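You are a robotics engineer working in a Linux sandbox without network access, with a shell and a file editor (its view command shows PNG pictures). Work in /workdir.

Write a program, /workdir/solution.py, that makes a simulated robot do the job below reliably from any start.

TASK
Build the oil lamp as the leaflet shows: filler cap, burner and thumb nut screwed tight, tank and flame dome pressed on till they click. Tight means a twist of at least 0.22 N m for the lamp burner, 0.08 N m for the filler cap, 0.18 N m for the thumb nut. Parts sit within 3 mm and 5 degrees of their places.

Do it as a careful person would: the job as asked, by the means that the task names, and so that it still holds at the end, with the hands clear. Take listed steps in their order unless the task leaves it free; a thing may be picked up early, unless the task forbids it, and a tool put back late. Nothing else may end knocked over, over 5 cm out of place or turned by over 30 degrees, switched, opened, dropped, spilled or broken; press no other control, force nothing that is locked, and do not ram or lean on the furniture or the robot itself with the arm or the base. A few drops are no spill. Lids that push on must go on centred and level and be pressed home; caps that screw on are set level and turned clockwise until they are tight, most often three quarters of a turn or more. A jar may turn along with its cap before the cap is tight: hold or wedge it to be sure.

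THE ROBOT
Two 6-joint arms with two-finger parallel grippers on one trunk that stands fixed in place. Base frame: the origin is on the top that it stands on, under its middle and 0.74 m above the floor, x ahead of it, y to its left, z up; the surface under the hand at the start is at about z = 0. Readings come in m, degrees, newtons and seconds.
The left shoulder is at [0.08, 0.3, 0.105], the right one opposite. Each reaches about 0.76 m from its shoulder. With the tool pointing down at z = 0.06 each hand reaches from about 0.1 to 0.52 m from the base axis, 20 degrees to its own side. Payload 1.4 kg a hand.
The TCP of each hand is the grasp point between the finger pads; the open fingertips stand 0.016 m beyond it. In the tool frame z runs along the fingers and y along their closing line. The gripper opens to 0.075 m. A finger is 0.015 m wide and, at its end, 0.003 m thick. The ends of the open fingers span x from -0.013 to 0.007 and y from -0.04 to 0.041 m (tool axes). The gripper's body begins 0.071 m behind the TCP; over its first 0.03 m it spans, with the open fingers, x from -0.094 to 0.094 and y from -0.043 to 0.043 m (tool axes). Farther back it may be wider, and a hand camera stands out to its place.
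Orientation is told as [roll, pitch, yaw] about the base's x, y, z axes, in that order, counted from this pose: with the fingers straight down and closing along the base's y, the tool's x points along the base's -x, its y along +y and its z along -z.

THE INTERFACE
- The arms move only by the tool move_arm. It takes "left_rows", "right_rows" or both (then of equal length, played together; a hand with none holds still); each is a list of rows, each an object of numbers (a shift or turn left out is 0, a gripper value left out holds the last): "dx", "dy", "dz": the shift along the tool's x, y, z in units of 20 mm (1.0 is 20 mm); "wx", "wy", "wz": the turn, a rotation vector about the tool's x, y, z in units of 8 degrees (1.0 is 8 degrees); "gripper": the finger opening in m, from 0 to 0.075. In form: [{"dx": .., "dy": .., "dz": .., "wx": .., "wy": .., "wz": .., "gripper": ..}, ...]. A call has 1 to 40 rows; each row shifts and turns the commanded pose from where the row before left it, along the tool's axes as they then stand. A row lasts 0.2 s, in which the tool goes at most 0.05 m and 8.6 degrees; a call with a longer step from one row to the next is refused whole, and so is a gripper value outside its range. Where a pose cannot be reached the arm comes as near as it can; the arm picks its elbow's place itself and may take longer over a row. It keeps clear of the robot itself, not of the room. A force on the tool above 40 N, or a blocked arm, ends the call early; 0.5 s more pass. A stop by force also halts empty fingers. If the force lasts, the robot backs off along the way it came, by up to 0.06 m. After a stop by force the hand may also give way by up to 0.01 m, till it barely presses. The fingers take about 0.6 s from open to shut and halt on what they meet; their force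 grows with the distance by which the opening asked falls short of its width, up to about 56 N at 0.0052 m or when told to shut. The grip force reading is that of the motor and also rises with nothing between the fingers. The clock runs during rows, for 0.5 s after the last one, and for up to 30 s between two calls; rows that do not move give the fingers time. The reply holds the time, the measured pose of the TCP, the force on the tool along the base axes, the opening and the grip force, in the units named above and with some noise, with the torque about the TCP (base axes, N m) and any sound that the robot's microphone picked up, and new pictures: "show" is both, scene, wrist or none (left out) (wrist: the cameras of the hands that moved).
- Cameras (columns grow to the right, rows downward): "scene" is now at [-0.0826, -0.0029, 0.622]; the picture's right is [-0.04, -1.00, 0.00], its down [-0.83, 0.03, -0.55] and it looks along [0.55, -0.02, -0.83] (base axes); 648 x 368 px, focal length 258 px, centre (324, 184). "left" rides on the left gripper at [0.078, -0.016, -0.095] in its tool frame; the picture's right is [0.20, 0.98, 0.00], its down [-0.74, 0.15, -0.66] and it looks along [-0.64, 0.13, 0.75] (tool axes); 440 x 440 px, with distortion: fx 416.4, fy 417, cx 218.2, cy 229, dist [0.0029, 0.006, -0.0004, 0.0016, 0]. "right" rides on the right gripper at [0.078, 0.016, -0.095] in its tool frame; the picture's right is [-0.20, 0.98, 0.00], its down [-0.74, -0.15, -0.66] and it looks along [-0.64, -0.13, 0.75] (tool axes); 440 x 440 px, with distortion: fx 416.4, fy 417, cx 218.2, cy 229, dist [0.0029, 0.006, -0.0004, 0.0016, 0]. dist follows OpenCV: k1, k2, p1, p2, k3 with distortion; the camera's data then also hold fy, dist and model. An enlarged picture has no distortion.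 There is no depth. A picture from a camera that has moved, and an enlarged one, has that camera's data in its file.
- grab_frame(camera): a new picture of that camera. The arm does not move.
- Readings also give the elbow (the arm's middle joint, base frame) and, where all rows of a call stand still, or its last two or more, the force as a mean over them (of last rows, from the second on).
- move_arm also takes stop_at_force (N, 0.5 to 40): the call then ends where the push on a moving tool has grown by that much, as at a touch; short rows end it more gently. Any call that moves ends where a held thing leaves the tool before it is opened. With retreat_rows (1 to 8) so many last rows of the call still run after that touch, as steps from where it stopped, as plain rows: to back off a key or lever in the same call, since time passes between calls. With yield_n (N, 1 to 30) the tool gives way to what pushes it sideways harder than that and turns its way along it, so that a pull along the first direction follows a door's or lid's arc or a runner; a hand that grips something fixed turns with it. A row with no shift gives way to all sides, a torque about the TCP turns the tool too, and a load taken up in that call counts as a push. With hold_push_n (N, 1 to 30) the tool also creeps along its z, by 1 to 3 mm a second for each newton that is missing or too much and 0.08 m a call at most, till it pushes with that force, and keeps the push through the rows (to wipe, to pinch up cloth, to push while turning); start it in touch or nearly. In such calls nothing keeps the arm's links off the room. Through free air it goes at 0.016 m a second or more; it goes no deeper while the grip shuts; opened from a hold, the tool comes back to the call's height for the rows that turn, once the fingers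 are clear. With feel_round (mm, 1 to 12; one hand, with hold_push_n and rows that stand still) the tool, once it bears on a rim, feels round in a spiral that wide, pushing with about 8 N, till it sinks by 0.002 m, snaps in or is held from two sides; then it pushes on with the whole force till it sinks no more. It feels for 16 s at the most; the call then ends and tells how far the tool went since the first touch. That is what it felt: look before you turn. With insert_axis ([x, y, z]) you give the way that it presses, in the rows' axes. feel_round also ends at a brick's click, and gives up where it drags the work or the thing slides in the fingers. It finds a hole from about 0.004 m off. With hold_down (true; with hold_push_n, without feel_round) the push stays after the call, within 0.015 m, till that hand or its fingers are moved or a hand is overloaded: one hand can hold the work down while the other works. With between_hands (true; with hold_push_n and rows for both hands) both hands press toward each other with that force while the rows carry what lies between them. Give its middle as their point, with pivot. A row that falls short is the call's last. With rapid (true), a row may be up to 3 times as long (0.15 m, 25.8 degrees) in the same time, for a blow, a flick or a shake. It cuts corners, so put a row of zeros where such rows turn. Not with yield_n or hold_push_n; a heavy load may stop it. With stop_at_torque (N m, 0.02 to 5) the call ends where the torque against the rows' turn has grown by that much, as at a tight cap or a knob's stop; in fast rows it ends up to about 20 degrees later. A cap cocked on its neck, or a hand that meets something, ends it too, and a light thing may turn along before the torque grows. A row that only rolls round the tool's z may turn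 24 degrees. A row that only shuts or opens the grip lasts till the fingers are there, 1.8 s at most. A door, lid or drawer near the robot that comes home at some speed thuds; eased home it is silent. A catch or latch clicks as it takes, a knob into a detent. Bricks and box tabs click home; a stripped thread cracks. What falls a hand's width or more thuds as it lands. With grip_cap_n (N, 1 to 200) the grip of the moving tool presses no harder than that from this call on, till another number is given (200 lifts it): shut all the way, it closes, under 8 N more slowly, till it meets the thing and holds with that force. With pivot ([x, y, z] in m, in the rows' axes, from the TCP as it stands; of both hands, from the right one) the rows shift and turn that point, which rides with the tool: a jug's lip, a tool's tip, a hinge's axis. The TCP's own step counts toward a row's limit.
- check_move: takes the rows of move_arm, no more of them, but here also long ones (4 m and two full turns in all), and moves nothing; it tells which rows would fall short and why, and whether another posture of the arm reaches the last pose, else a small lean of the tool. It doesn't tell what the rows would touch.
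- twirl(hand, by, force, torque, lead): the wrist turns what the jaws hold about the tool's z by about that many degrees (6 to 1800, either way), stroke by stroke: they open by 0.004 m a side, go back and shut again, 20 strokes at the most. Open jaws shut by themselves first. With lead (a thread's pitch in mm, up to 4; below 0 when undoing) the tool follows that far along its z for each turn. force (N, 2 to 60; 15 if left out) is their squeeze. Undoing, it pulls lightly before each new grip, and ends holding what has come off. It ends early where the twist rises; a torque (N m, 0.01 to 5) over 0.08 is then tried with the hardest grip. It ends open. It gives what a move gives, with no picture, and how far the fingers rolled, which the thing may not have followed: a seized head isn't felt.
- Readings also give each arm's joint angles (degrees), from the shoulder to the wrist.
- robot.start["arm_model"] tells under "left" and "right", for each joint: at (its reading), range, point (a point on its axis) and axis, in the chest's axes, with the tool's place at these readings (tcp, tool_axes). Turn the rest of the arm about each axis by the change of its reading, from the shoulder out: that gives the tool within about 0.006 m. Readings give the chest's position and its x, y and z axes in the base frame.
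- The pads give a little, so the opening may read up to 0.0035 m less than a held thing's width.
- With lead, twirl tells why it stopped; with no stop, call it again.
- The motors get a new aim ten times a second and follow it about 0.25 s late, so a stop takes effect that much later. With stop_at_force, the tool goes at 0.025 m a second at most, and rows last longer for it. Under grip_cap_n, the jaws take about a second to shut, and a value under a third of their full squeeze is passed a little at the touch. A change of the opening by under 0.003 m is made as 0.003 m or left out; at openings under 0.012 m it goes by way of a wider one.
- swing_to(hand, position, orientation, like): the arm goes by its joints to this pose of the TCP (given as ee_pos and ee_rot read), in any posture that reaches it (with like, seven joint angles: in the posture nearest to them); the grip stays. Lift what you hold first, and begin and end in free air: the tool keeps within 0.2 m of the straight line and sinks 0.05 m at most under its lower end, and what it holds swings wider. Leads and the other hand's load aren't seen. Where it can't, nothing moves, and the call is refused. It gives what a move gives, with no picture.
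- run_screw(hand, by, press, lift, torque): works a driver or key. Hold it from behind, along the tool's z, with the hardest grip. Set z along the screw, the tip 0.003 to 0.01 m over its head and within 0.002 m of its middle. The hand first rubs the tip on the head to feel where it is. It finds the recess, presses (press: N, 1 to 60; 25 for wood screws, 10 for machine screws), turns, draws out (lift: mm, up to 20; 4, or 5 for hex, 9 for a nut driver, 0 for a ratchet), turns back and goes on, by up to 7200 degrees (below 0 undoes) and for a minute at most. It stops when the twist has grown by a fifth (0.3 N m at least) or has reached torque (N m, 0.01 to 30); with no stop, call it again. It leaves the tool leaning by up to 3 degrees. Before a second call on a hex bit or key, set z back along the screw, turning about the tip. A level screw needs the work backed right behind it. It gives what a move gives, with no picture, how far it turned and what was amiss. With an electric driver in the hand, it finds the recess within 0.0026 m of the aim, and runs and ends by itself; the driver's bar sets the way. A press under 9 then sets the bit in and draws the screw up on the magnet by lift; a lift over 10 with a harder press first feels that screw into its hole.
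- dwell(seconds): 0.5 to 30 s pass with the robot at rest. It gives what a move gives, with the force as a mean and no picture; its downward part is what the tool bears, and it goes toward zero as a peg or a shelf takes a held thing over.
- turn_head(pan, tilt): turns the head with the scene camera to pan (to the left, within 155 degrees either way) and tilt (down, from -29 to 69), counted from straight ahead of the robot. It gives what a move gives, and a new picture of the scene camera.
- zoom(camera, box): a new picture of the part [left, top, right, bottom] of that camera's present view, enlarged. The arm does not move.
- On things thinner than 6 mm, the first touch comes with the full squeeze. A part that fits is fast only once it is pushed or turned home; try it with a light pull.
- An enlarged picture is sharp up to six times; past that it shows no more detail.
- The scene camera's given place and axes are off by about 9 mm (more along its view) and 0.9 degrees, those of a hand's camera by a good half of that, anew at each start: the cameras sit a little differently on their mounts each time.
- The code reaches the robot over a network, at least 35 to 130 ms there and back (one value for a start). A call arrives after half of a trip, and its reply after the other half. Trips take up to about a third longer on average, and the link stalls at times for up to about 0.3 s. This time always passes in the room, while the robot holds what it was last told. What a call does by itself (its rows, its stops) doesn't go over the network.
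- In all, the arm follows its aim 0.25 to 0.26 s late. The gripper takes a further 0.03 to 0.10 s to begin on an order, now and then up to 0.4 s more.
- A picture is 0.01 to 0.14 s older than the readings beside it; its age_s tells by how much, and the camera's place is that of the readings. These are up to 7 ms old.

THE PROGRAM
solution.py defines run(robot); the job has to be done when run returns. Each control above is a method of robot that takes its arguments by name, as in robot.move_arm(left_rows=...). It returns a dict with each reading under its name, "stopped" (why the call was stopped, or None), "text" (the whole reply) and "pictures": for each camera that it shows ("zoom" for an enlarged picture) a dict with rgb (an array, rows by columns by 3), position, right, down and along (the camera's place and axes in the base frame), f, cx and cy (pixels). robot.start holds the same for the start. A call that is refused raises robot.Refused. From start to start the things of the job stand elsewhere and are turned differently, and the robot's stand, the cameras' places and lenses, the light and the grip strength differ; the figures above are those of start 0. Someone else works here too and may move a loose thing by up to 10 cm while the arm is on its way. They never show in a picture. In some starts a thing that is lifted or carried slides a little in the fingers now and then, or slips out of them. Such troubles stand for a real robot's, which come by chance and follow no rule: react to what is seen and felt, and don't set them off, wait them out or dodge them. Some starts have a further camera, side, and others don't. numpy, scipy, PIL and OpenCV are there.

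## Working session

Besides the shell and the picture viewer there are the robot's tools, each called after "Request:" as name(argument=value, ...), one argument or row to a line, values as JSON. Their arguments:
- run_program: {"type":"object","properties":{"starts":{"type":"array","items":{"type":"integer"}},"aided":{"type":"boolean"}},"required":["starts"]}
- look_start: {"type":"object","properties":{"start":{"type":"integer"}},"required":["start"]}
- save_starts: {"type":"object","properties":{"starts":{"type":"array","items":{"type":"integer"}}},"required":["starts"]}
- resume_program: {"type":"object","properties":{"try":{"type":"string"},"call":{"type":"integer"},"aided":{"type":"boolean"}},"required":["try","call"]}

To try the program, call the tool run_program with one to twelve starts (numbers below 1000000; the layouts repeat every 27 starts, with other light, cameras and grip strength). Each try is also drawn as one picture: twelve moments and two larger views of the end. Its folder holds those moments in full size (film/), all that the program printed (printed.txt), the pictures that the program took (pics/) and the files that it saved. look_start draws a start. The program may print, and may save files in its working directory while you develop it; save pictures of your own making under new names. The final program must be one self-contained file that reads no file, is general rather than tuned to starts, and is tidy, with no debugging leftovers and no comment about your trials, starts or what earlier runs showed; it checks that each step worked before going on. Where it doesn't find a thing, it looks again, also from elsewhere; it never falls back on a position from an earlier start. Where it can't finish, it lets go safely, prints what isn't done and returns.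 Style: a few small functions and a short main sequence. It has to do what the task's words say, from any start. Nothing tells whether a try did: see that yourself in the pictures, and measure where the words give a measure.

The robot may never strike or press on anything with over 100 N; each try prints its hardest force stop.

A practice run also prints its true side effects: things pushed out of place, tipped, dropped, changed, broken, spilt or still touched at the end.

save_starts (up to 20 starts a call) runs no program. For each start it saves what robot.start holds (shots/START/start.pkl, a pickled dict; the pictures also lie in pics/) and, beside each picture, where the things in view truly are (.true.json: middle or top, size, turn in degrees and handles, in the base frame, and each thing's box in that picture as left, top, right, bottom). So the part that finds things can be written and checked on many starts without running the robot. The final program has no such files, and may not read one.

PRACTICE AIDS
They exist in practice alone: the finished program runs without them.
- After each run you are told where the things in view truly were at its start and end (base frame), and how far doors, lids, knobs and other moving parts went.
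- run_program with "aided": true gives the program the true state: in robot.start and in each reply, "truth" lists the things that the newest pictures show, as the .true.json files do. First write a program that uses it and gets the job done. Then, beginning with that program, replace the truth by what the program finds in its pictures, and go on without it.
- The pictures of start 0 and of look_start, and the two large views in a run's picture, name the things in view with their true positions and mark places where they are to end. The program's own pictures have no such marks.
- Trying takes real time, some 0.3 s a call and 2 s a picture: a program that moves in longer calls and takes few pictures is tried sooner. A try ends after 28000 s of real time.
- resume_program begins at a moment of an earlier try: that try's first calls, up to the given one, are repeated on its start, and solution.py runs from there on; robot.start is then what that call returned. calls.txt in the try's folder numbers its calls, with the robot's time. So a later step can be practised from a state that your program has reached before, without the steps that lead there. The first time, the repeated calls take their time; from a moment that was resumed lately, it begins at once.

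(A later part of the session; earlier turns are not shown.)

```bash
cd /workdir; cat src/d_arm.py
```

```text
from c_vision import *


# ---------------------------------------------------------------- keeping clear

LEVERS = np.radians([0.5, 0.5, 0.45, 0.28, 0.22, 0.16])
PARKED = np.array([0.0, -25, 70, 45, 90, 0])
TABLE = block((-2000, 2000), (-2000, 2000), (-100, 0))
RANDOM = np.random.default_rng(0)


class Obstacles:
    """The table's block and those of some things, as they stand in the world or else in their own frames."""

    def __init__(self, world, things):
        blocks = [(thing, world.pose(thing) @ T if world else T, *rest) for thing in things for T, *rest in thing.blocks]
        self.owners, poses, halves, rounded = zip((None, *TABLE), *blocks)
        self.views = np.array([inverse(T) for T in poses])
        self.halves, self.rounded = np.array(halves)[:, None], np.array(rounded)

    def gaps(self, points):
        """The distance of each block from each point."""
        at = points @ self.views[:, :3, :3].swapaxes(1, 2) + self.views[:, None, :3, 3]
        at[self.rounded, :, 0], at[self.rounded, :, 1] = length(at[self.rounded, :, :2]), 0
        beyond = np.abs(at) - self.halves
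        return length(np.maximum(beyond, 0)) + np.minimum(beyond.max(2), 0)


class Room:
    """What an arm must keep clear of; its fingers and load may come close to the near things."""

    def __init__(self, arm, gap=None, near=(), but=(), loaded=True):
        world, other = arm.world, arm.other
        self.arm = arm
        self.obstacles = Obstacles(world, [thing for thing in world.placed() if thing is not arm.load and thing not in but])
        self.others = arm_balls(other.name, PARKED if other in but else other.joints(), hand_balls(other.name, other.gap))
        self.balls = hand_balls(arm.name, arm.gap if gap is None else gap)
        if arm.load and loaded:
            points = carry(world.seen_from(arm.hand, arm.load), arm.load.mesh.samples(50))
            self.balls = np.vstack([np.c_[points, np.zeros(50)], self.balls])
        tips = np.pad(self.balls[:, 3] < 0.006, (0, 2 + len(LINK_BALLS)))
        fingers = np.arange(len(tips)) < len(self.balls) - len(BODY_BALLS) - len(STALK_BALLS)
        self.lenient = np.array([(owner in near) & (tips if owner and owner.in_lamp() else fingers) for owner in self.obstacles.owners])
        self.lenient[[owner is world.things["trunk"] for owner in self.obstacles.owners], -len(LINK_BALLS):2 - len(LINK_BALLS)] = True

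    def clearance(self, q):
        balls = arm_balls(self.arm.name, q, self.balls)
        at, radii = balls[:, :3], balls[:, 3]
        gaps = self.obstacles.gaps(at) - radii
        others = cdist(at, self.others[:, :3]) - radii[:, None] - self.others[:, 3]
        upper = slice(-len(LINK_BALLS), 3 - len(LINK_BALLS))
        own = cdist(at[:len(self.balls)], at[upper]) - radii[:len(self.balls), None] - radii[upper]
        wrist = length(at[-1, :2] - base_of(self.arm.name)[:2]) - 0.07
        return min(np.where(self.lenient & (gaps > -MM), 1, gaps).min(), others.min() - 0.018, 3 * own.min(), 3 * wrist)

    def ease(self, *poses, scale=1):
        """How easily the tool takes these poses (0 to 15); -inf if it cannot take one."""
        joints = [joints_for(self.arm.name, T) for T in poses]
        room = min(joint_room(self.arm.readings(q)) for q in joints)
        clearance = min(self.clearance(q) for q in joints) / scale if room > 4 else 0
        return min(clearance / 0.002, 10.0) + min(room / 4, 5.0) if clearance > 0.004 else -np.inf


class Router:
    """Finds a way between two postures that keeps a margin, or less where the ends force it."""

    def __init__(self, room, start, goal, margin):
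        self.room, self.ends, self.margin = room, np.array([start, goal]), margin
        self.tight = np.array([room.clearance(q) for q in self.ends]) - 2 * MM

    def reach(self, a, b):
        """The farthest posture on the straight way from a to b."""
        way, done, share = np.abs(b - a) @ LEVERS, 0.0, 0.0
        while done < 1:
            q = a + share * (b - a)
            needed = min(self.margin, np.min(self.tight + 0.15 * length((self.ends - q) * LEVERS)))
            spare = self.room.clearance(q) - needed
            if spare < 0:
                return a + done * (b - a)
            done, share = share, min(1.0, share + (spare + 0.008) / max(way, 1e-6))
        return b

    def sample(self):
        """A posture near the straight way, drawn more or less toward the parked one."""
        q = self.ends[0] + RANDOM.random() * (self.ends[1] - self.ends[0])
        q = q + RANDOM.random() ** 2 * (PARKED - q) * (0, 1, 1, 1, 1, 0) + RANDOM.normal(0, (10, 8, 10, 15, 10, 20))
        return np.clip(q, LOWEST + 6, HIGHEST - 6)

    def way(self, attempts=400):
        start, goal = self.ends
        trees = [[[start]], [[goal]]]
        for attempt in range(attempts):
            self.margin *= 0.6 if attempt % 100 == 99 else 1
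            target = self.sample() if attempt else goal
            for tree in trees if attempt % 2 == 0 else trees[::-1]:
                branch = min(tree, key=lambda branch: length((branch[-1] - target) * LEVERS))
                target = self.reach(branch[-1], target)
                tree.append(branch + [target])
            if trees[0][-1][-1] is trees[1][-1][-1]:
                return self.shortened(trees[0][-1] + trees[1][-1][-2::-1])
        return None

    def shortened(self, path):
        for rounds in range(3):
            if rounds:
                path = [q for a, b in zip(path, path[1:]) for q in (a, (2 * a + b) / 3, (a + 2 * b) / 3)] + path[-1:]
            kept, i = path[:1], 0
            while i < len(path) - 1:
                i = next(j for j in range(len(path) - 1, i, -1) if j == i + 1 or self.reach(path[i], path[j]) is path[j])
                kept.append(path[i])
            path = kept
        return path


# ---------------------------------------------------------------- an arm

DEAD_BAND = np.array([0.08, 0.15, 0.0, 0.45, 0.5, 0.45])
ROW_UNITS = np.repeat([np.radians(8), 0.02], 3)
OPEN = 0.075
STIFFNESS = 3000.0


class Arm:
    """Moves one arm to true poses, allowing for the errors and the friction of its joints."""

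    def __init__(self, shop, name):
        self.shop, self.world, self.name = shop, shop.world, name
        start = shop.robot.start
        self.aim = pose_of(start[name + "_ee_pos"], start[name + "_ee_rot"])
        self.hand = self.world.add_hand(name, joints_for(name, self.aim))
        self.camera, self.fingers = self.world.add(Thing(name + " camera")), self.world.add(Thing(name + " fingers"))
        self.camera.lens = lens_of(name, start["pictures"][name])
        self.world.put(self.camera, inverse(self.aim) @ camera_pose(start["pictures"][name]), doubt(0.5, 0.5, 4, 4), self.hand)
        self.world.put(self.fingers, np.eye(4), doubt(), self.hand)
        self.way, self.gap = np.zeros(6), -1.0
        self.load = self.choice = self.other = None
        self.read(start)

    def read(self, reply):
        self.world.moved(self.hand, joints_for(self.name, pose_of(reply[self.name + "_ee_pos"], reply[self.name + "_ee_rot"])))
        if abs(reply[self.name + "_finger_gap"] - self.gap) > 0.15 * MM:
            self.gap = reply[self.name + "_finger_gap"]
            self.fingers.mesh = finger_mesh(self.gap)

    def pose(self):
        return self.world.pose(self.hand)

    def joints(self):
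        return self.hand.q + self.world.joint_errors(self.hand, self.hand.q)

    def readings(self, q):
        return q - self.world.joint_errors(self.hand, q) if np.isfinite(q[0]) else q

    def resting_aim(self):
        """The commanded pose at which the arm would stand as it does, pressing on nothing."""
        return tool_pose(self.name, self.hand.q + DEAD_BAND * self.way)

    def rows(self, aims):
        """The robot's argument for going from the present aim through these."""
        steps = [between(np.eye(4), inverse(a) @ b) / ROW_UNITS for a, b in zip([self.aim, *aims], aims)]
        return {self.name + "_rows": [dict(zip(("wx", "wy", "wz", "dx", "dy", "dz"), step.tolist())) for step in steps]}

    def admits(self, *poses):
        """Whether the robot lets the arm come from the front to these poses close to its own body."""
        first, *others = (self.readings(joints_for(self.name, T)) for T in poses)
        front = first * (0.7, 1, 1, 1, 1, 1)
        way = [*np.linspace(self.hand.q, front, 4)[1:], *np.linspace(front, first, 4)[1:], *others]
        return "fall short" not in self.shop.robot.check_move(**self.rows([tool_pose(self.name, q) for q in way]))["text"]

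    def play(self, aims, **options):
        """Commands these poses, a row each; the reply's "stopped" also tells of a row that fell short."""
        for first in range(0, len(aims), 40):
            rows, self.aim = self.rows(aims[first:first + 40]), aims[:first + 40][-1]
            reply = self.shop.call("move_arm", **rows, **options)
            if reply["stopped"] or "out of reach" in reply["text"]:
                self.aim = self.resting_aim()
                return dict(reply, stopped=reply["stopped"] or "out of reach")
        return reply

    def follow(self, path, rest=2, **options):
        """Goes through true postures, with each joint led by its dead band."""
        aims, last = [self.aim], self.hand.q
        for q in map(self.readings, path):
            if joint_room(q) < -1.5:
                raise Trouble("a pose is out of reach")
            turning = (np.abs(q - last) > 0.12) | ((q - last) * self.way > 0)
            self.way, last = np.where(turning, np.sign(q - last), self.way), np.where(turning, q, last)
            aims += straight(aims[-1], tool_pose(self.name, q + DEAD_BAND * self.way), 0.045, 8.0)
        return self.play(aims[1:] + aims[-1:] * rest, **options)

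    def move(self, path, trust=1.0, **options):
        """Follows a path through free air, and takes the place reached as the new reckoning."""
        reply = self.follow(path, **options)
        self.aim = nudged(self.aim, trust * between(self.aim, self.resting_aim()))
        if reply["stopped"]:
            raise Trouble(f"the {self.name} arm was stopped: {reply['stopped']}")

    def relax(self):
        """Stops pressing."""
        self.play(straight(self.aim, self.resting_aim()))

    def feel_down(self, reach, force):
        """Presses down and feels round for a hole, then stops pressing."""
        axis = -self.pose()[2, :3]
        reply = self.play([self.aim] * 2, hold_push_n=force, feel_round=reach, insert_axis=axis.tolist())
        self.aim = shift(z=-reply[self.name + "_wrist_force"][2] / STIFFNESS) @ self.resting_aim()
        self.relax()

    def line(self, T, step=0.01):
        return [joints_for(self.name, pose) for pose in straight(self.pose(), T, step)]

    def glide(self, T, **options):
        self.move(self.line(T), **options)

    def travel(self, q, margin=0.02):
        """Goes to a posture round whatever is in the way."""
        if joint_room(self.readings(q)) < 0:
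            raise Trouble("a pose is out of reach")
        way = Router(Room(self), self.joints(), q, margin).way()
        if not way:
            raise Trouble(f"no free way for the {self.name} arm")
        self.go_along(way)

    def go_along(self, way):
        """Goes through these postures, with a halt at each."""
        path = []
        for a, b in zip(way, way[1:]):
            rows = int(length((b - a) * LEVERS) / (0.025 if self.load else 0.04)) + 2
            path += [a + (b - a) * (1 - np.cos(np.pi * (i + 1) / rows)) / 2 for i in range(rows)]
        if len(path) > 14:
            self.move(path[:-6])
        self.move(path[-6 * (len(path) > 14):])

    def settle(self, T, within, point=(0, 0, 0), upward=1.0, tries=5):
        """Corrects till a point that rides with the tool is in place; the wrist moves only if it must."""
        for attempt in range(tries):
            q, wanted = self.joints(), joints_for(self.name, T)
            wrist = np.abs(wanted - q)[3:] > 0.8 + 0.5 * attempt
            if not wrist.any() and length((carry(T, point) - carry(self.pose(), point)) * (1, 1, upward)) < within:
                return
            q[3:] = np.where(wrist, wanted[3:], q[3:])
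            for _ in range(2):
                pose, joints, axes = chain(self.name, q)
                at = carry(pose, point)
                q[:3] += np.degrees(np.linalg.solve(np.cross(axes[:3], at - joints[:3]).T, carry(T, point) - at))
            self.move([q], trust=0.6)

    def grip(self, gap, force=200):
        self.shop.call("move_arm", **{self.name + "_rows": [{"gripper": float(min(gap, OPEN))}]}, grip_cap_n=force)

    def rise(self):
        """Leaves the start pose straight upward, leaning out as far as the wrist needs."""
        T = self.pose()
        outward = turn(2, SIDE[self.name] * self.joints()[0])
        axis = outward[:3, 1]
        heights = np.linspace(T[2, 3], 0.3, 9)[1:]
        self.move([joints_for(self.name, nudged(T, np.r_[-axis * max(z - 0.14, 0) * 4.9, 0, 0, z - T[2, 3]])) for z in heights])


def lens_of(name, data):
    """A camera's name, focal length, centre and picture size."""
    return name, data["f"], np.array([data["cx"], data["cy"]]), np.array(np.shape(data["rgb"])[1::-1])
```

```bash
cd /workdir; cat src/e_shop.py
```

```text
from d_arm import *


# ---------------------------------------------------------------- looking

UPRIGHT, LYING, INVERTED = (0, 0), (90, 0), (180, 0)
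RESTS = {  # tilt and roll of the ways in which a part may lie, the usual one first
    **dict.fromkeys(("cap", "collar", "dome", "nut"), (UPRIGHT, LYING, INVERTED)),
    **dict.fromkeys(("leaflet", "stand", "rack", "tank", "washer"), (UPRIGHT,)),
    "burner": (UPRIGHT, LYING, (118, 0)), "wick": (LYING,), "chimney": (UPRIGHT, (80, 0), (99, 0), INVERTED),
    "reflector": ((52, 0), (90, 46.6), (90, -46.6), LYING, (-90, 0)),
}
ANGULAR = ("leaflet", "stand", "tank", "rack", "reflector")
HOLDERS = {"wick": corners([0], [0], [8]), "washer": corners(range(40, 101, 4), range(-20, 21, 4), (9, 18)),
           "reflector": corners([-80], [25], [69])}
SLIDES = [doubt(0.3, 0.3, 0.2, 0.2), np.r_[np.radians([2, 10, 2]), 0.005, 0.0005, 0.005]]
LEAST_FIT = {"glass": 0.25, "black": 0.3}
LEAST_MERIT = {"glass": 0.2, "mirror": 0.42}


def grid(step, xs=(-0.04, 0.74), ys=(-0.76, 0.76)):
    return corners(np.arange(*xs, step), np.arange(*ys, step), [0])


def resting(thing, rest, yaw):
    """The thing's pose when it lies on the origin in that way."""
    T = turn(2, yaw) @ turn(0, -rest[0]) @ turn(2, rest[1])
    x, y, _ = carry(T, thing.mesh.centre) * (rest != UPRIGHT)
    return shift(-x, -y, -carry(T, thing.mesh.points)[:, 2].min()) @ T


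def poses_of(thing, rest):
    yaws = range(0, 360, 10) if thing.name in ANGULAR else range(0, 360, 15) if rest[0] % 180 else [0]
    return [resting(thing, rest, yaw) for yaw in yaws]


def doubt_lying(thing, T):
    """How far off a guess of a thing that lies on something may be."""
    if thing.name == "wick" and lean(T) < 20:
        return doubt(2, 0, 8, 0.7)
    if thing.name in ("leaflet", "reflector", "washer") or lean(T) % 180 > 1 or T[2, 3] > 0.005:
        return doubt(2 if thing.name == "leaflet" else 7, 7, 8, 7 if thing.name == "washer" else 4)
    return doubt(0.1, 6 * (thing.name in ANGULAR), 8, 0.2)


class Shop:
    """The robot with its arms and cameras, and all that it has seen."""

    def __init__(self, robot):
        self.robot, self.world = robot, World()
        self.things = {thing.name: self.world.add(thing) for thing in make_things()}
        for thing in (make_trunk(), make_plates()):
            self.world.put(self.world.add(thing), np.eye(4), doubt())
        self.head, self.top = self.world.add(Thing("scene")), self.world.add(Thing("table top"))
        self.arms = [Arm(self, name) for name in SIDE]
        self.arms[0].other, self.arms[1].other = self.arms[::-1]
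        self.troubles, self.clicked, self.grasps = 0, False, []

    def call(self, control, **arguments):
        reply = getattr(self.robot, control)(**arguments)
        for arm in self.arms:
            arm.read(reply)
        self.clicked |= bool(re.search(r"heard:.*(snap|click)", reply["text"]))
        return reply

    def zoom(self, camera, low, high):
        box = [int(round(v)) for v in (*low, *high)]
        return self.robot.zoom(camera=camera.lens[0], box=box)["pictures"]["zoom"]

    def close_up(self, camera, point, radius):
        """An enlarged picture of what lies within the radius round a point."""
        _, f, centre, size = camera.lens
        at = carry(inverse(self.world.pose(camera)), point)
        half = size / size.min() * np.clip(f * radius / max(at[2], 0.02), size.min() / 10, size.min() / 2 - 1)
        middle = np.clip(at[:2] / max(at[2], 0.02) * f + centre, half, size - half)
        self.world.age(camera)
        return Picture(camera, self.zoom(camera, middle - half, middle + half))

    def overview(self, pan=0, tilt=55):
        """The head's whole view, pieced together from enlarged pictures."""
        data = self.call("turn_head", pan=pan, tilt=tilt)["pictures"]["scene"]
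        self.head.lens = _, f, centre, size = lens_of("scene", data)
        self.world.put(self.head, camera_pose(data), doubt(0.9, 0.9, 8, 8))
        f, centre, whole = 2.8 * f, 2.8 * centre, np.zeros((*(2.8 * size[::-1]).astype(int), 3), np.float32)
        for corner in itertools.product((0, 0.32, 0.64), repeat=2):
            (x0, y0), (x1, y1) = np.int32(size * corner), np.int32(size * np.add(corner, 0.36))
            tile = self.zoom(self.head, (x0, y0), (x1, y1))
            gain = np.mean(data["rgb"][y0:y1, x0:x1], axis=(0, 1)) / np.mean(tile["rgb"], axis=(0, 1))
            k = f / tile["f"]
            M = np.array([[k, 0, centre[0] - k * tile["cx"]], [0, k, centre[1] - k * tile["cy"]]])
            cv2.warpAffine(np.float32(tile["rgb"] * gain), M, whole.shape[1::-1], whole, borderMode=cv2.BORDER_TRANSPARENT)
        return Picture(self.head, {"rgb": whole, "f": f, "cx": centre[0], "cy": centre[1]})

    def fit(self, picture, thing, wanted=False):
        """Fits a thing; one in a hand may have slid, and one that is wanted may have been nudged."""
        doubts, loose = [doubt()], thing.parent if thing.mounted and thing.name == "tank" else thing
        if any(loose is arm.load for arm in self.arms):
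            doubts = SLIDES
        elif wanted and loose.parent is None and thing.name != "rack":
            doubts += [0.6 * doubt_lying(loose, self.world.pose(loose))]
        return self.world.refit(picture, thing, LEAST_FIT.get(thing.colour, 0.38), loose, doubts)

    def lamp(self):
        return [thing for thing in self.world.placed() if thing.in_lamp()]

    def host_of(self, part):
        return self.things[STEPS[part.name].host]

    def seat_of(self, part):
        return self.world.pose(self.host_of(part)) @ shift(*np.multiply(STEPS[part.name].seat, MM))

    def in_view(self):
        """The things whose places are known well enough to be fitted."""
        return [thing for thing in self.things.values() if thing.known() and thing.name != "leaflet"]

    def look(self, arm, point, radius, things=()):
        """Fits these things and all others in a hand's view; tells which of them were seen."""
        picture = self.close_up(arm.camera, point, radius)
        order = [arm.fingers, *things, *(thing for thing in self.in_view() if thing not in things)]
        return [thing for thing in order if self.fit(picture, thing, thing in things)]

    # ------------------------------------------------------------ finding

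    def floors(self, spots, thing):
        """The spots raised onto the stand, the tank or the rack where one of these lies under them."""
        spots = spots.copy()
        for under in (self.things[name] for name in ("stand", "rack", "tank")):
            if under.known() and thing.name not in ANGULAR[:4]:
                T, half, _ = under.blocks[0]
                T = self.world.pose(under) @ T
                inside = np.all(np.abs(carry(inverse(T), spots)[:, :2]) < half[:2], axis=1)
                spots[inside, 2] = T[2, 3] + half[2]
        return spots

    def places(self, thing, spots):
        """Poses and spots where the thing may be, the likelier ones first, each with its weight."""
        rack = self.things["rack"]
        if self.troubles and thing.name in STEPS and self.host_of(thing) in self.lamp():
            yield poses_of(thing, UPRIGHT), carry(self.seat_of(thing), corners([0], [0], (0, 0.005))), 1
        if rack.known() and thing.name in HOLDERS:
            holder = carry(self.world.pose(rack), HOLDERS[thing.name] * MM)
            yield poses_of(thing, UPRIGHT), holder, 1
            near = length(spots - holder[0]) < 0.25
            if thing.name == "reflector" and near.sum() < 0.5 * len(spots):
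                yield from ((poses_of(thing, rest), spots[near], 0.85 + 0.15 * (not i)) for i, rest in enumerate(RESTS[thing.name]))
        for rest in RESTS[thing.name]:
            yield poses_of(thing, rest), spots, 1 if rest == RESTS[thing.name][0] else 0.85

    def find(self, picture, thing, around=None):
        """Searches the picture for a thing: all over the table till it is plainly found, or round a point in every pose."""
        step, best, thing.local = 0.007 if thing.name in ANGULAR else 0.004, (0, None), None
        spots, least = self.floors(grid(step), thing), LEAST_MERIT.get(thing.colour, 0.3)
        if around is not None:
            spots = spots[length((spots - around)[:, :2]) < 0.16]
        others = Obstacles(self.world, [other for other in self.in_view() if other.parent is None and other.name != "rack"])
        for poses, spots, weight in self.places(thing, spots):
            found = self.world.search(picture, thing, poses, spots, step, doubt_lying, 16 if thing.colour == "mirror" else 8)
            found = [(weight * merit, T) for merit, T in found
                     if np.mean(others.gaps(carry(T, thing.mesh.samples(100)))[1:].min(0, initial=1) < -3 * MM) < 0.08]
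            best = max([best, *found], key=lambda result: result[0])
            if best[0] > 1.3 * least and around is None:
                break
        if best[0] > least:
            self.world.put(thing, best[1], doubt_lying(thing, best[1]))
            self.world.fit(picture, thing, 0.2)
            self.world.explain(picture, thing)
        return thing.known()

    def missing(self):
        return [thing for thing in self.things.values() if thing.local is None]

    def measure_top(self, picture):
        """Finds the table's edges, and keeps the arms from going past the far three."""
        T = self.world.pose(self.things["rack"])
        spots = carry(T, grid(0.01, (-1.2, 1.2), (-1.2, 0.6)))
        at = carry(inverse(self.world.pose(self.head)), spots)
        table = cv2.erode(picture.likeness("table"), np.ones((7, 7), np.uint8))
        on = carry(inverse(T), spots[(picture.read(table, picture.pixels(at)) > 0.5) & (at[:, 2] > 0.2)]) / MM
        (left, front, _), (right, back, _) = np.percentile(on, (0.1, 99.9), axis=0)
        self.top.blocks = [block(xs, ys, (-100, 1500)) for xs, ys in (
            ((left - 500, left - 100), (front + 300, back)), ((right + 10, right + 500), (front, back)),
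            ((left, right), (back + 10, back + 500)))]
        self.top.edges = np.array([(left, front), (right, back)]) * MM
        self.world.put(self.top, np.eye(4), doubt(), self.things["rack"])

    def viewpoints(self, room, point, distances, hidden=(), worth=lambda way: 0):
        """Postures from which a hand's camera has a good view of the point, each with its merit and the arm."""
        arm, sight = room.arm, Obstacles(self.world, [thing for thing in self.world.placed() if thing not in hidden])
        eye, ray = arm.camera.local[:3, 3], unit(arm.camera.local[:3, 2] + (0.12, 0, 0.1))
        outward, views = heading(point - base_of(arm.name)), []
        for rolls in ((0,), (-30, 30), (-60, 60), (-90, 90)):
            for yaw, tilt, roll, distance in itertools.product(range(-135, 136, 15), range(-30, 51, 10), rolls, distances):
                T = turn(2, outward + yaw) @ turn(1, -tilt) @ DOWN @ nudged(np.eye(4), np.r_[np.radians(roll) * ray, 0, 0, 0])
                way = T[:3, :3] @ ray
                T[:3, 3] = point - distance * way - T[:3, :3] @ eye
                ease = room.ease(T, scale=2)
                if ease > 5:
                    line = point - np.arange(0.04, distance, 0.015)[:, None] * way
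                    clear = min(sight.gaps(line)[1:].min(), (cdist(line, room.others[:, :3]) - room.others[:, 3]).min())
                    merit = ease + min(clear, 0.025) / 0.002 + worth(way) - abs(roll) / 30
                    views.append((merit + RANDOM.normal(0, 0.3 + min(self.troubles, 2)), arm, joints_for(arm.name, T)))
            if len(views) > 80:
                break
        return views

    def turn_to(self, viewpoints, alone=True):
        """Takes an arm to the best viewpoint to which there is a way, and tells which arm."""
        failed = []
        for _, arm, q in sorted(viewpoints, key=lambda viewpoint: -viewpoint[0]):
            if len(failed) < 8 and all(length((q - other) * LEVERS) > 0.15 for other in failed):
                self.park(*[arm.other] * alone)
                way = Router(Room(arm), arm.joints(), q, 0.03).way(80 + 40 * len(failed))
                if way:
                    arm.go_along(way)
                    return arm
                failed.append(q)

    def park(self, *arms):
        for arm in arms:
            if length((arm.joints() - PARKED) * LEVERS) > 0.05:
                arm.travel(PARKED)

    def review(self, picture, around=None, doubtful=()):
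        """Confirms the loose things that a picture should show and searches it for the others; gives those that are gone."""
        lost = {}
        for thing in self.in_view():
            if thing.known() and thing.parent is None and thing.name != "rack" and self.shows(picture, thing):
                if thing in doubtful or not self.fit(picture, thing, True):
                    lost[thing], thing.local = self.world.pose(thing), None
        self.explain(picture)
        for thing in self.missing():
            self.find(picture, thing, lost[thing][:3, 3] if thing in lost and around is not None else around)
        return {thing: T for thing, T in lost.items() if not thing.known()}

    def survey(self):
        """Clears the head's view of the table and reviews that."""
        self.park(*self.arms)
        picture = self.overview()
        self.take_bearings(picture)
        self.review(picture)
        if not self.top.known() and self.things["rack"].known():
            self.measure_top(picture)

    def peer(self, arm, point, doubtful=()):
        """Reviews a hand's whole view, and the head's if something is gone; tells whether it gave bearings."""
        picture = self.close_up(arm.camera, point, 1.0)
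        agreed = self.take_bearings(picture)
        gone = self.review(picture, point, doubtful)
        for thing, T in gone.items():
            self.world.put(thing, T, doubt_lying(thing, T))
        if gone:
            self.survey()
        return agreed

    def face(self, thing):
        """Takes a hand's camera to look at a thing from the side, and tells which arm's."""
        T = self.world.pose(thing)
        middle, views = carry(T, thing.mesh.centre), []
        hidden = [thing, *(other for other in self.things.values() if other.mounted and thing.in_lamp())]
        for arm in self.arms:
            def worth(way):
                _, behind, above = -way @ T[:3, :3]
                angle = min(behind + 0.3, 0) + 0.5 * above if thing.name == "reflector" else -abs(way[2] + 0.7)
                return 10 * angle - 15 * length(middle - base_of(arm.name))

            views += self.viewpoints(Room(arm, but=[arm.other]), middle, (0.24, 0.3, 0.36), hidden, worth)
        return self.turn_to(views)

    def inspect(self, thing):
        """Looks at a loose thing and its neighbours; if in doubt it is found afresh."""
        arm, T = self.face(thing), self.world.pose(thing)
        if arm:
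            self.peer(arm, carry(T, thing.mesh.centre), [thing] if self.troubles or lean(T) > 15 else [])

    def shows(self, picture, thing):
        """Whether much of the thing would show in the picture, and large enough."""
        near = picture.camera is self.head or length(self.world.seen_from(picture.camera, thing)[:3, 3]) < 0.45
        return near and self.world.showing(picture, thing)[1] > 0.5

    def take_bearings(self, picture):
        """Fits the things in a hand's view, starting from the one that most others agree with."""
        world, things = self.world, self.in_view()
        saved = world.x, world.P
        results = [(0.55, *saved)]
        for first in things:
            if self.fit(picture, first):
                results.append((sum(self.fit(picture, thing) for thing in things if thing is not first), world.x, world.P))
            world.x, world.P = saved
        agreement, world.x, world.P = max(results, key=lambda result: result[0])
        return agreement > 0.55

    def scan(self, arm, needed=0):
        """Looks over the table with a hand till nothing is missing and so many views have given bearings."""
        for x, y in ((0.32, 0.05), (0.36, 0.28), (0.2, 0.15), (0.45, 0.1), (0.45, 0.52), (0.2, 0.5), (0.3, -0.1), (0.58, 0.3)):
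            point = np.array([x, -SIDE[arm.name] * y, 0])
            views = self.viewpoints(Room(arm), point, (0.32, 0.38, 0.44), worth=lambda way: -8 * way[2])
            if (needed > 0 or self.missing()) and self.turn_to(views):
                needed -= self.peer(arm, point)
        self.park(arm)

    def explain(self, picture):
        for thing in self.world.placed():
            if thing.mesh:
                self.world.explain(picture, thing)

    def get_ready(self):
        """Measures each hand's camera against its fingers, clears the view and looks round."""
        for arm in self.arms:
            for gap in (0.02, OPEN):
                arm.grip(gap)
                self.look(arm, arm.pose()[:3, 3], 1.0)
            arm.rise()
        self.survey()
        for arm in self.arms:
            self.scan(arm, 3)
```

```bash
cd /workdir; cat src/f_job.py
```

```text
from e_shop import *


# ---------------------------------------------------------------- taking and laying down

Grip = collections.namedtuple("Grip", "frames width bite tilt force askews cost under", defaults=((0,), 0, 0))
Choice = collections.namedtuple("Choice", "grip frame tilt askew")


def across(*points, yaws=range(0, 360, 15)):
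    """Frames at these points (mm) for the pads to bear on, closing along their y axes."""
    return [shift(*np.multiply(point, MM)) @ turn(2, yaw) for point in points for yaw in yaws]


RIM = [DISH @ turn(2, angle) @ shift(0.042, 0, 0.0353) @ turn(1, 78) @ turn(2, yaw)
       for angle in range(0, 360, 30) for yaw in (90, -90)]
ASKEW = (0, -10, 10, -20, 20)
GRIPS = {  # where the pads bear, the width there and how far they reach down (mm), best tilt, squeeze (N)
    "stand": [Grip(across((42, -32, 19), (-42, -32, 19), yaws=(0, 180)), 65.6, 10, 0, 200)],
    "tank": [Grip(across((0, 0, 34), yaws=(0, 180)), 58, 22, 0, 200, ASKEW)],
    "cap": [Grip(across((0, 0, 9)), 24.8, 11, 10, 30)],
    "washer": [Grip(across((0, 0, 1.75)), 50, 9, 0, 25, under=6), Grip(across((0, 0, 2.4)), 50, 2.8, 0, 25, cost=8)],
    "burner": [Grip(across((0, 0, 12)), 44, 14, 10, 30)],
    "wick": [Grip(across((0, 0, 98)), 9.1, 7, 25, 15)],
    "collar": [Grip(across((0, 0, 12)), 58, 13, 15, 30)],
    "dome": [Grip(across((0, 0, 21.5)), 36, 9, 15, 200)],
    "reflector": [Grip(across((0, 0, 39), yaws=(90, -90)), 15.5, 16, 60, 200, ASKEW),
                  Grip(across((0, 0, 45), yaws=(90, -90)), 15.5, 16, 60, 200, ASKEW, 1.5),
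                  Grip(RIM, 5.8, 10, 0, 200, ASKEW, 9)],
    "nut": [Grip(across((0, 0, 9.5)), 25.6, 10, 30, 30)],
    "chimney": [Grip(across((0, 0, 141)), 39.8, 26, 42, 30)],
}
PAD = np.array([(x, 0, z) for z in np.arange(-12, 16.1, 0.5) for x in np.arange(-30, 6.1, 0.5)
                if x > np.interp(z, *np.array(FINGER)[:, :2].T)]) * MM
BACK = shift(z=-0.06)
SQUAT = ("cap", "burner", "collar", "dome", "nut")
NOWHERE = np.zeros((0, 3))


def lifted(part, tool):
    return shift(z=0.042 if part.name == "wick" else 0.02) @ tool


def opening(grip, spare=22):
    return min(OPEN, (grip.width + spare) * MM)


def tilted(T, choice):
    return T @ choice.frame @ turn(1, -choice.tilt) @ turn(0, choice.askew)


def grasp_pose(part, T, choice):
    """The tool's pose for holding the part, which is at T."""
    tool = tilted(T, choice) @ DOWN
    heights = PAD @ tool[2, :3]
    bite = min(choice.grip.bite * MM, 1.35 * (tool[2, 3] - carry(T, part.mesh.points)[:, 2].min()) + choice.grip.under * MM)
    return tool @ shift(*-PAD[heights < heights.min() + bite].mean(0))


def squeezed(part, held, choice):
    """The part's pose in the hand once the pads have centred it."""
    point = choice.frame[:3, 3]
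    normal = choice.frame[:3, 1] if part.name in ANGULAR else unit(held[1, :3] * (1, 1, 0))
    lever = np.cross(held[:3, :3] @ normal, (0, 1, 0))
    out = nudged(held, np.r_[unit(lever) * np.arcsin(min(length(lever), 1)), 0, 0, 0])
    out[:3, 3] += carry(held, point) * (1, 0, 1) - carry(out, point)
    return out


def touching(shop, part, T):
    """The table, the part and whatever it touches at T."""
    obstacles = Obstacles(shop.world, shop.world.placed())
    gaps = obstacles.gaps(carry(T, part.mesh.samples(200))).min(1)
    return {None, part, *(owner for owner, gap in zip(obstacles.owners, gaps) if gap < 5 * MM)}


def choices(part, T):
    """Grasps from above in which the fingers meet nothing of the part but what they grip; each with its cost."""
    own = Obstacles(None, [part])
    for grip in GRIPS[part.name]:
        thin = grip.frames is RIM
        shut = hand_balls("left", opening(grip, 12 if thin else 3))[:2 * len(FINGER_BALLS)]
        for choice in itertools.product([grip], grip.frames, range(-45, 46, 15) if thin else range(-160, 161, 5), grip.askews):
            choice = Choice(*choice)
            _, sideways, upward, _ = tilted(T, choice)[2]
            if upward > 0.45 and (thin or abs(sideways) < 0.45):
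                tool = grasp_pose(part, T, choice)
                held = squeezed(part, inverse(tool) @ T, choice)
                if np.min(own.gaps(carry(inverse(held), shut[:, :3]))[1:] - shut[:, 3]) > -MM:
                    cost = grip.cost + abs(choice.tilt - grip.tilt) / 5 + abs(choice.askew) / 3 + 10 * abs(sideways) * (not thin)
                    yield cost, choice, tool, held


def takings(shop, part, but=()):
    """Ways to take the part, best first: the merit, the arm, the choice of grasp and the part's pose in the hand."""
    T, trunk, options, kept = shop.world.pose(part), shop.world.things["trunk"], [], []
    near, grasps = touching(shop, part, T), list(choices(part, T))
    for arm, grip in itertools.product(shop.arms, GRIPS[part.name]):
        room = Room(arm, opening(grip), near, [arm.other, trunk, *but])
        body = Room(arm, opening(grip), [None], [arm.other, *(thing for thing in shop.world.placed() if thing is not trunk)])
        shut = Room(arm, opening(grip, 0), [None], [arm.other, trunk, part, *but])
        for cost, choice, tool, held in grasps:
            ease = room.ease(tool, tool @ BACK, lifted(part, tool)) if choice.grip is grip else 0
            ease = min(ease, shut.ease(tool, scale=0.5)) if ease > 0 and grip.under else ease
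            if ease > 0:
                cramped = max(25 - min(body.clearance(joints_for(arm.name, pose)) for pose in (tool, tool @ BACK)) / MM, 0)
                tried = sum(np.exp(-length(between(tool, old) * (2, 2, 2, 30, 30, 30)) ** 2)
                            for other, old in shop.grasps if other is arm)
                options.append((ease - cost - 6 * tried - cramped / 4, arm, choice, held, tool, cramped))
    for rank, (*option, tool, cramped) in enumerate(sorted(options, key=lambda option: -option[0])):
        if not cramped or (len(kept) < 15 and rank < 150 and cramped < 55 and admitted(shop, option[1], option[2].grip, tool)):
            kept.append(option)
    return kept


def admitted(shop, arm, grip, tool):
    """Asks the robot about a grasp close to its body, with a little to spare on the way down."""
    shop.park(*shop.arms)
    if abs(arm.gap - opening(grip)) > 4 * MM:
        arm.grip(opening(grip))
    return arm.admits(tool @ BACK, tool @ shift(z=-0.03), tool, shift(z=-0.003) @ tool)


def sight_part(shop, arm, part):
    """Looks at a loose part from close by; if it is not where it should be, it is searched for round there."""
    middle = carry(shop.world.pose(part), part.mesh.centre)
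    if part not in shop.look(arm, middle, part.mesh.radius + 0.03, [part]):
        picture, part.local = shop.close_up(arm.camera, middle, 1.0), None
        shop.explain(picture)
        shop.find(picture, part, middle * (1, 1, 0))
        raise Trouble(f"the {part.name} is not where it was")


def grips(arm):
    width = arm.choice.grip.width
    return width - 4.5 < arm.gap / MM < width / np.cos(np.radians(arm.choice.askew)) + 2.5


def check_grip(arm):
    if not grips(arm):
        raise Trouble(f"the {arm.name} hand has no proper grip")


def take(shop, part, arm, choice):
    """Closes in on the part, looking twice on the way, and grips it."""
    world = shop.world

    def goal():
        return grasp_pose(part, world.pose(part), choice)

    arm.choice = choice
    shop.grasps.append((arm, goal()))
    shop.park(arm.other)
    arm.grip(opening(choice.grip))
    arm.travel(joints_for(arm.name, goal() @ BACK))
    sight_part(shop, arm, part)
    arm.glide(goal() @ shift(z=-0.03))
    sight_part(shop, arm, part)
    arm.settle(goal() @ shift(z=-0.02), 1.5 * MM)
    arm.glide(goal() @ shift(z=-0.002), stop_at_force=15)
    arm.settle(goal(), 0.8 * MM)
    arm.grip(0, choice.grip.force)
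    check_grip(arm)
    world.put(part, squeezed(part, world.seen_from(arm.hand, part), choice), doubt(1.5, 1.5, 0.7, 0.7), arm.hand)
    arm.load = part


def lift(shop, arm):
    arm.glide(lifted(arm.load, arm.pose()))
    sight_load(shop, arm)


def let_go(shop, arm, parent=None, spare=12):
    """Opens the fingers and draws them back."""
    part, arm.load = arm.load, None
    shop.world.hand_over(part, parent, doubt(1.5, 1.5, 1.5, 1.5))
    arm.grip(opening(arm.choice.grip, spare))
    arm.glide(arm.pose() @ shift(z=-0.035))


def free_spots(shop, part, avoid):
    """Spots on the table with room round them for the part and a hand."""
    spots = grid(0.025, (0.1, 0.55), (-0.6, 0.6))
    low, high = shop.top.edges
    on = carry(inverse(shop.world.pose(shop.top)), spots)[:, :2]
    spots = spots[np.all((on > low + 0.1) & (on < high - 0.1), axis=1)]
    obstacles = Obstacles(shop.world, [thing for thing in shop.world.placed() if thing is not part])
    room = np.minimum(obstacles.gaps(spots + 0.01 * UP)[1:].min(0), cdist(spots, avoid).min(1, initial=1))
    room -= length(part.mesh.points[:, :2]).max()
    return spots[room > 0.025], room[room > 0.025]


def layings(shop, part, rest, avoid):
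    """Poses in which to lay the part down so that it is easy to take again, best first."""
    here, options = shop.world.pose(part)[:3, 3], []
    bases = [base_of(name) for name in (SIDE if part.name != "reflector" else ["left"])]
    for spot, space in zip(*free_spots(shop, part, avoid)):
        base = min(bases, key=lambda base: length(spot - base))
        cost = 10 * abs(length((spot - base)[:2]) - 0.33) + 3 * length(spot - here) - 20 * min(space, 0.07)
        yaw = heading(spot - base) - 90 * (part.name != "tank")
        options += [(cost + abs(turned) / 100, spot, yaw + turned) for turned in range(-150, 181, 30)]
    return [shift(*spot) @ resting(part, rest, yaw) for _, spot, yaw in sorted(options, key=lambda option: option[0])]


def find_laying(shop, part, ways, avoid=NOWHERE):
    """The best pose on the table that one of these ways of holding the part can reach, and that way."""
    rooms = {arm: Room(arm, opening(GRIPS[part.name][0]), [None], [arm.other, part], loaded=False) for arm in shop.arms}
    for rest in [(tilt + more, roll) for tilt, roll in RESTS[part.name] for more in (0, 15)[:1 + (part.name in SQUAT)]]:
        slope, able = resting(part, rest, 0)[2], []
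        for _, arm, choice, held in ways:
            spin = turn(2, (heading(slope) - heading(-held[2])) * (part.name not in ANGULAR))
            if slope @ (spin @ inverse(held))[:, 2] < -0.75 + 0.25 * (part.mesh.radius > 0.05):
                able.append((arm, choice, spin, spin @ inverse(held)))
        for T, (arm, choice, spin, grasp) in itertools.product(layings(shop, part, rest, avoid)[:600] if able else [], able[:30]):
            if rooms[arm].ease(T @ grasp, T @ grasp @ BACK, lifted(part, T @ grasp)) > 6 + 3 * (rest == UPRIGHT):
                return T @ spin, arm, choice
    raise Trouble(f"no way to move the {part.name}")


def set_aside(shop, part, avoid=NOWHERE):
    """Moves a loose part to a better place on the table."""
    T, arm, choice = find_laying(shop, part, takings(shop, part), avoid)
    take(shop, part, arm, choice)
    lift(shop, arm)
    lay_down(shop, arm, T)


def unload(shop, arm):
    """Lays down what the arm holds."""
    lay_down(shop, arm, find_laying(shop, arm.load, [(0, arm, None, shop.world.seen_from(arm.hand, arm.load))])[0])


def loose_near(shop, point, part):
    """The loose parts round a point other than this one, the nearest first."""
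    loose = [thing for thing in shop.in_view() if thing.name in GRIPS and not thing.in_lamp() and thing is not part]
    gaps = [length((shop.world.pose(thing)[:3, 3] - point)[:2]) for thing in loose]
    return [loose[i] for i in np.argsort(gaps) if gaps[i] < 0.22]


def lay_down(shop, arm, T):
    world, part = shop.world, arm.load

    def goal(height):
        held = world.seen_from(arm.hand, part)
        return shift(z=height) @ (T if part.name in ANGULAR else spun_like(T, planned @ held)) @ inverse(held)

    planned = T @ inverse(world.seen_from(arm.hand, part))
    arm.travel(joints_for(arm.name, goal(0.04)))
    sight_load(shop, arm)
    arm.glide(goal(0.015))
    arm.settle(goal(0.012), 2 * MM)
    arm.follow(arm.line(goal(-0.003), 0.003), stop_at_force=8)
    arm.relax()
    let_go(shop, arm, spare=22)
    world.put(part, T, doubt_lying(part, T))
    sight_part(shop, arm, part)


def sight_load(shop, arm):
    """Measures how the part sits in the hand, where it may have slid or swung round."""
    world, part = shop.world, arm.load
    check_grip(arm)
    if part in shop.look(arm, arm.pose()[:3, 3], 0.03 + part.mesh.radius, [part]):
        return
    picture, held = shop.close_up(arm.camera, arm.pose()[:3, 3], 1.0), world.seen_from(arm.hand, part)
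    pivot, options = shift(*carry(held, arm.choice.frame[:3, 3])), [(LEAST_MERIT.get(part.colour, 0.3), held)]
    for angle in range(-90, 91, 15):
        saved = world.x.copy(), world.P.copy()
        world.put(part, pivot @ turn(1, angle) @ inverse(pivot) @ held, SLIDES[1], arm.hand)
        options.append((world.fit(picture, part, 0.2) * world.colour_share(picture, part), world.seen_from(arm.hand, part)))
        world.x, world.P = saved
    world.put(part, max(options, key=lambda option: option[0])[1], SLIDES[1], arm.hand)


# ---------------------------------------------------------------- the stand's place

PLATE = np.array([p for p in corners(np.linspace(-81, 81, 9), np.linspace(-79, 79, 9), [8]) if abs(p[:2]).max() > 78]) * MM


def slide_path(start, goal, delay, bow):
    """Poses of the stand on a bowed way from start to goal; it begins to turn after a share of that way."""
    step, times = between(start, goal), np.linspace(0, 1 + delay, 24)
    aside = 4 * bow * np.cross(UP, unit(step[3:]))
    return [nudged(start, np.r_[step[:3] * turned, (step[3:] + aside * (1 - gone)) * gone])
            for turned, gone in zip(np.maximum(times - delay, 0), np.minimum(times, 1))]


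def plan_slide(shop):
    """The path to a place where both arms can work on the lamp, and the parts that lie in the way."""
    world, stand = shop.world, shop.things["stand"]
    start = world.pose(stand)
    obstacles = Obstacles(world, [thing for thing in world.placed() if not thing.in_lamp()])
    now, plans = obstacles.gaps(carry(start, PLATE)).min(1), []
    for spot, delay, bow in itertools.product(grid(0.02, (0.19, 0.3), (-0.12, 0.081)), (0, 0.5, 1), (0, -0.04, 0.04)):
        goal = shift(*spot) @ turn(2, heading(spot - base_of("left")) - 62)
        path = slide_path(start, goal, delay, bow)
        swept = np.vstack([carry(T, PLATE) for T in path])
        passing, staying = obstacles.gaps(swept).min(1), obstacles.gaps(carry(goal, PLATE)).min(1)
        tall = np.array([owner is shop.things["chimney"] for owner in obstacles.owners])
        hit = (passing < np.minimum(0.015, now - 0.002) + 0.06 * tall) | (staying < 0.025 + 0.08 * tall)
        blockers = {owner for owner, blocked in zip(obstacles.owners[1:], hit[1:]) if blocked}
        cost = sum(1 if thing.name in GRIPS and thing.name not in ("wick", "washer") else 20 for thing in blockers)
        plans.append((cost + 12 * length(spot - (0.25, 0, 0)) + 0.1 * delay + 5 * abs(bow), path, blockers, swept))
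    return min(plans, key=lambda plan: plan[0])[1:]


def slide_on(shop, path):
    """Drags the stand by a pair of its clips as far along the path as one grasp allows."""
    world, stand, options = shop.world, shop.things["stand"], []
    for _, arm, choice, held in takings(shop, stand)[:60]:
        room, count = Room(arm, OPEN, [None], [arm.other, *shop.lamp()]), 0
        lamp = Obstacles(world, shop.lamp())
        for T in path:
            tool = T @ inverse(held)
            if room.ease(tool, tool @ BACK) < 4:
                break
            links = arm_balls(arm.name, joints_for(arm.name, tool), BODY_BALLS)
            if np.min(lamp.gaps(carry(path[0] @ inverse(T), links[:, :3])) - links[:, 3]) < 0.012:
                break
            count += 1
        options.append((count - len(options) / 20, count, arm, choice))
    if not options or max(count for _, count, _, _ in options) < 3:
        raise Trouble("no way to move the stand")
    _, count, arm, choice = max(options, key=lambda option: option[0])
    take(shop, stand, arm, choice)
    tools = [T @ inverse(world.seen_from(arm.hand, stand)) for T in path[:count]]
    arm.follow([joints_for(arm.name, T) for a, b in zip(tools, tools[1:]) for T in straight(a, b)])
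    arm.relax()
    let_go(shop, arm)
    T = world.pose(stand)
    world.put(stand, shift(*T[:2, 3]) @ turn(2, heading(T[:, 0])), doubt(0.1, 5, 8, 0.2))
    sight_part(shop, arm, stand)
    return path[count - 1:]
```

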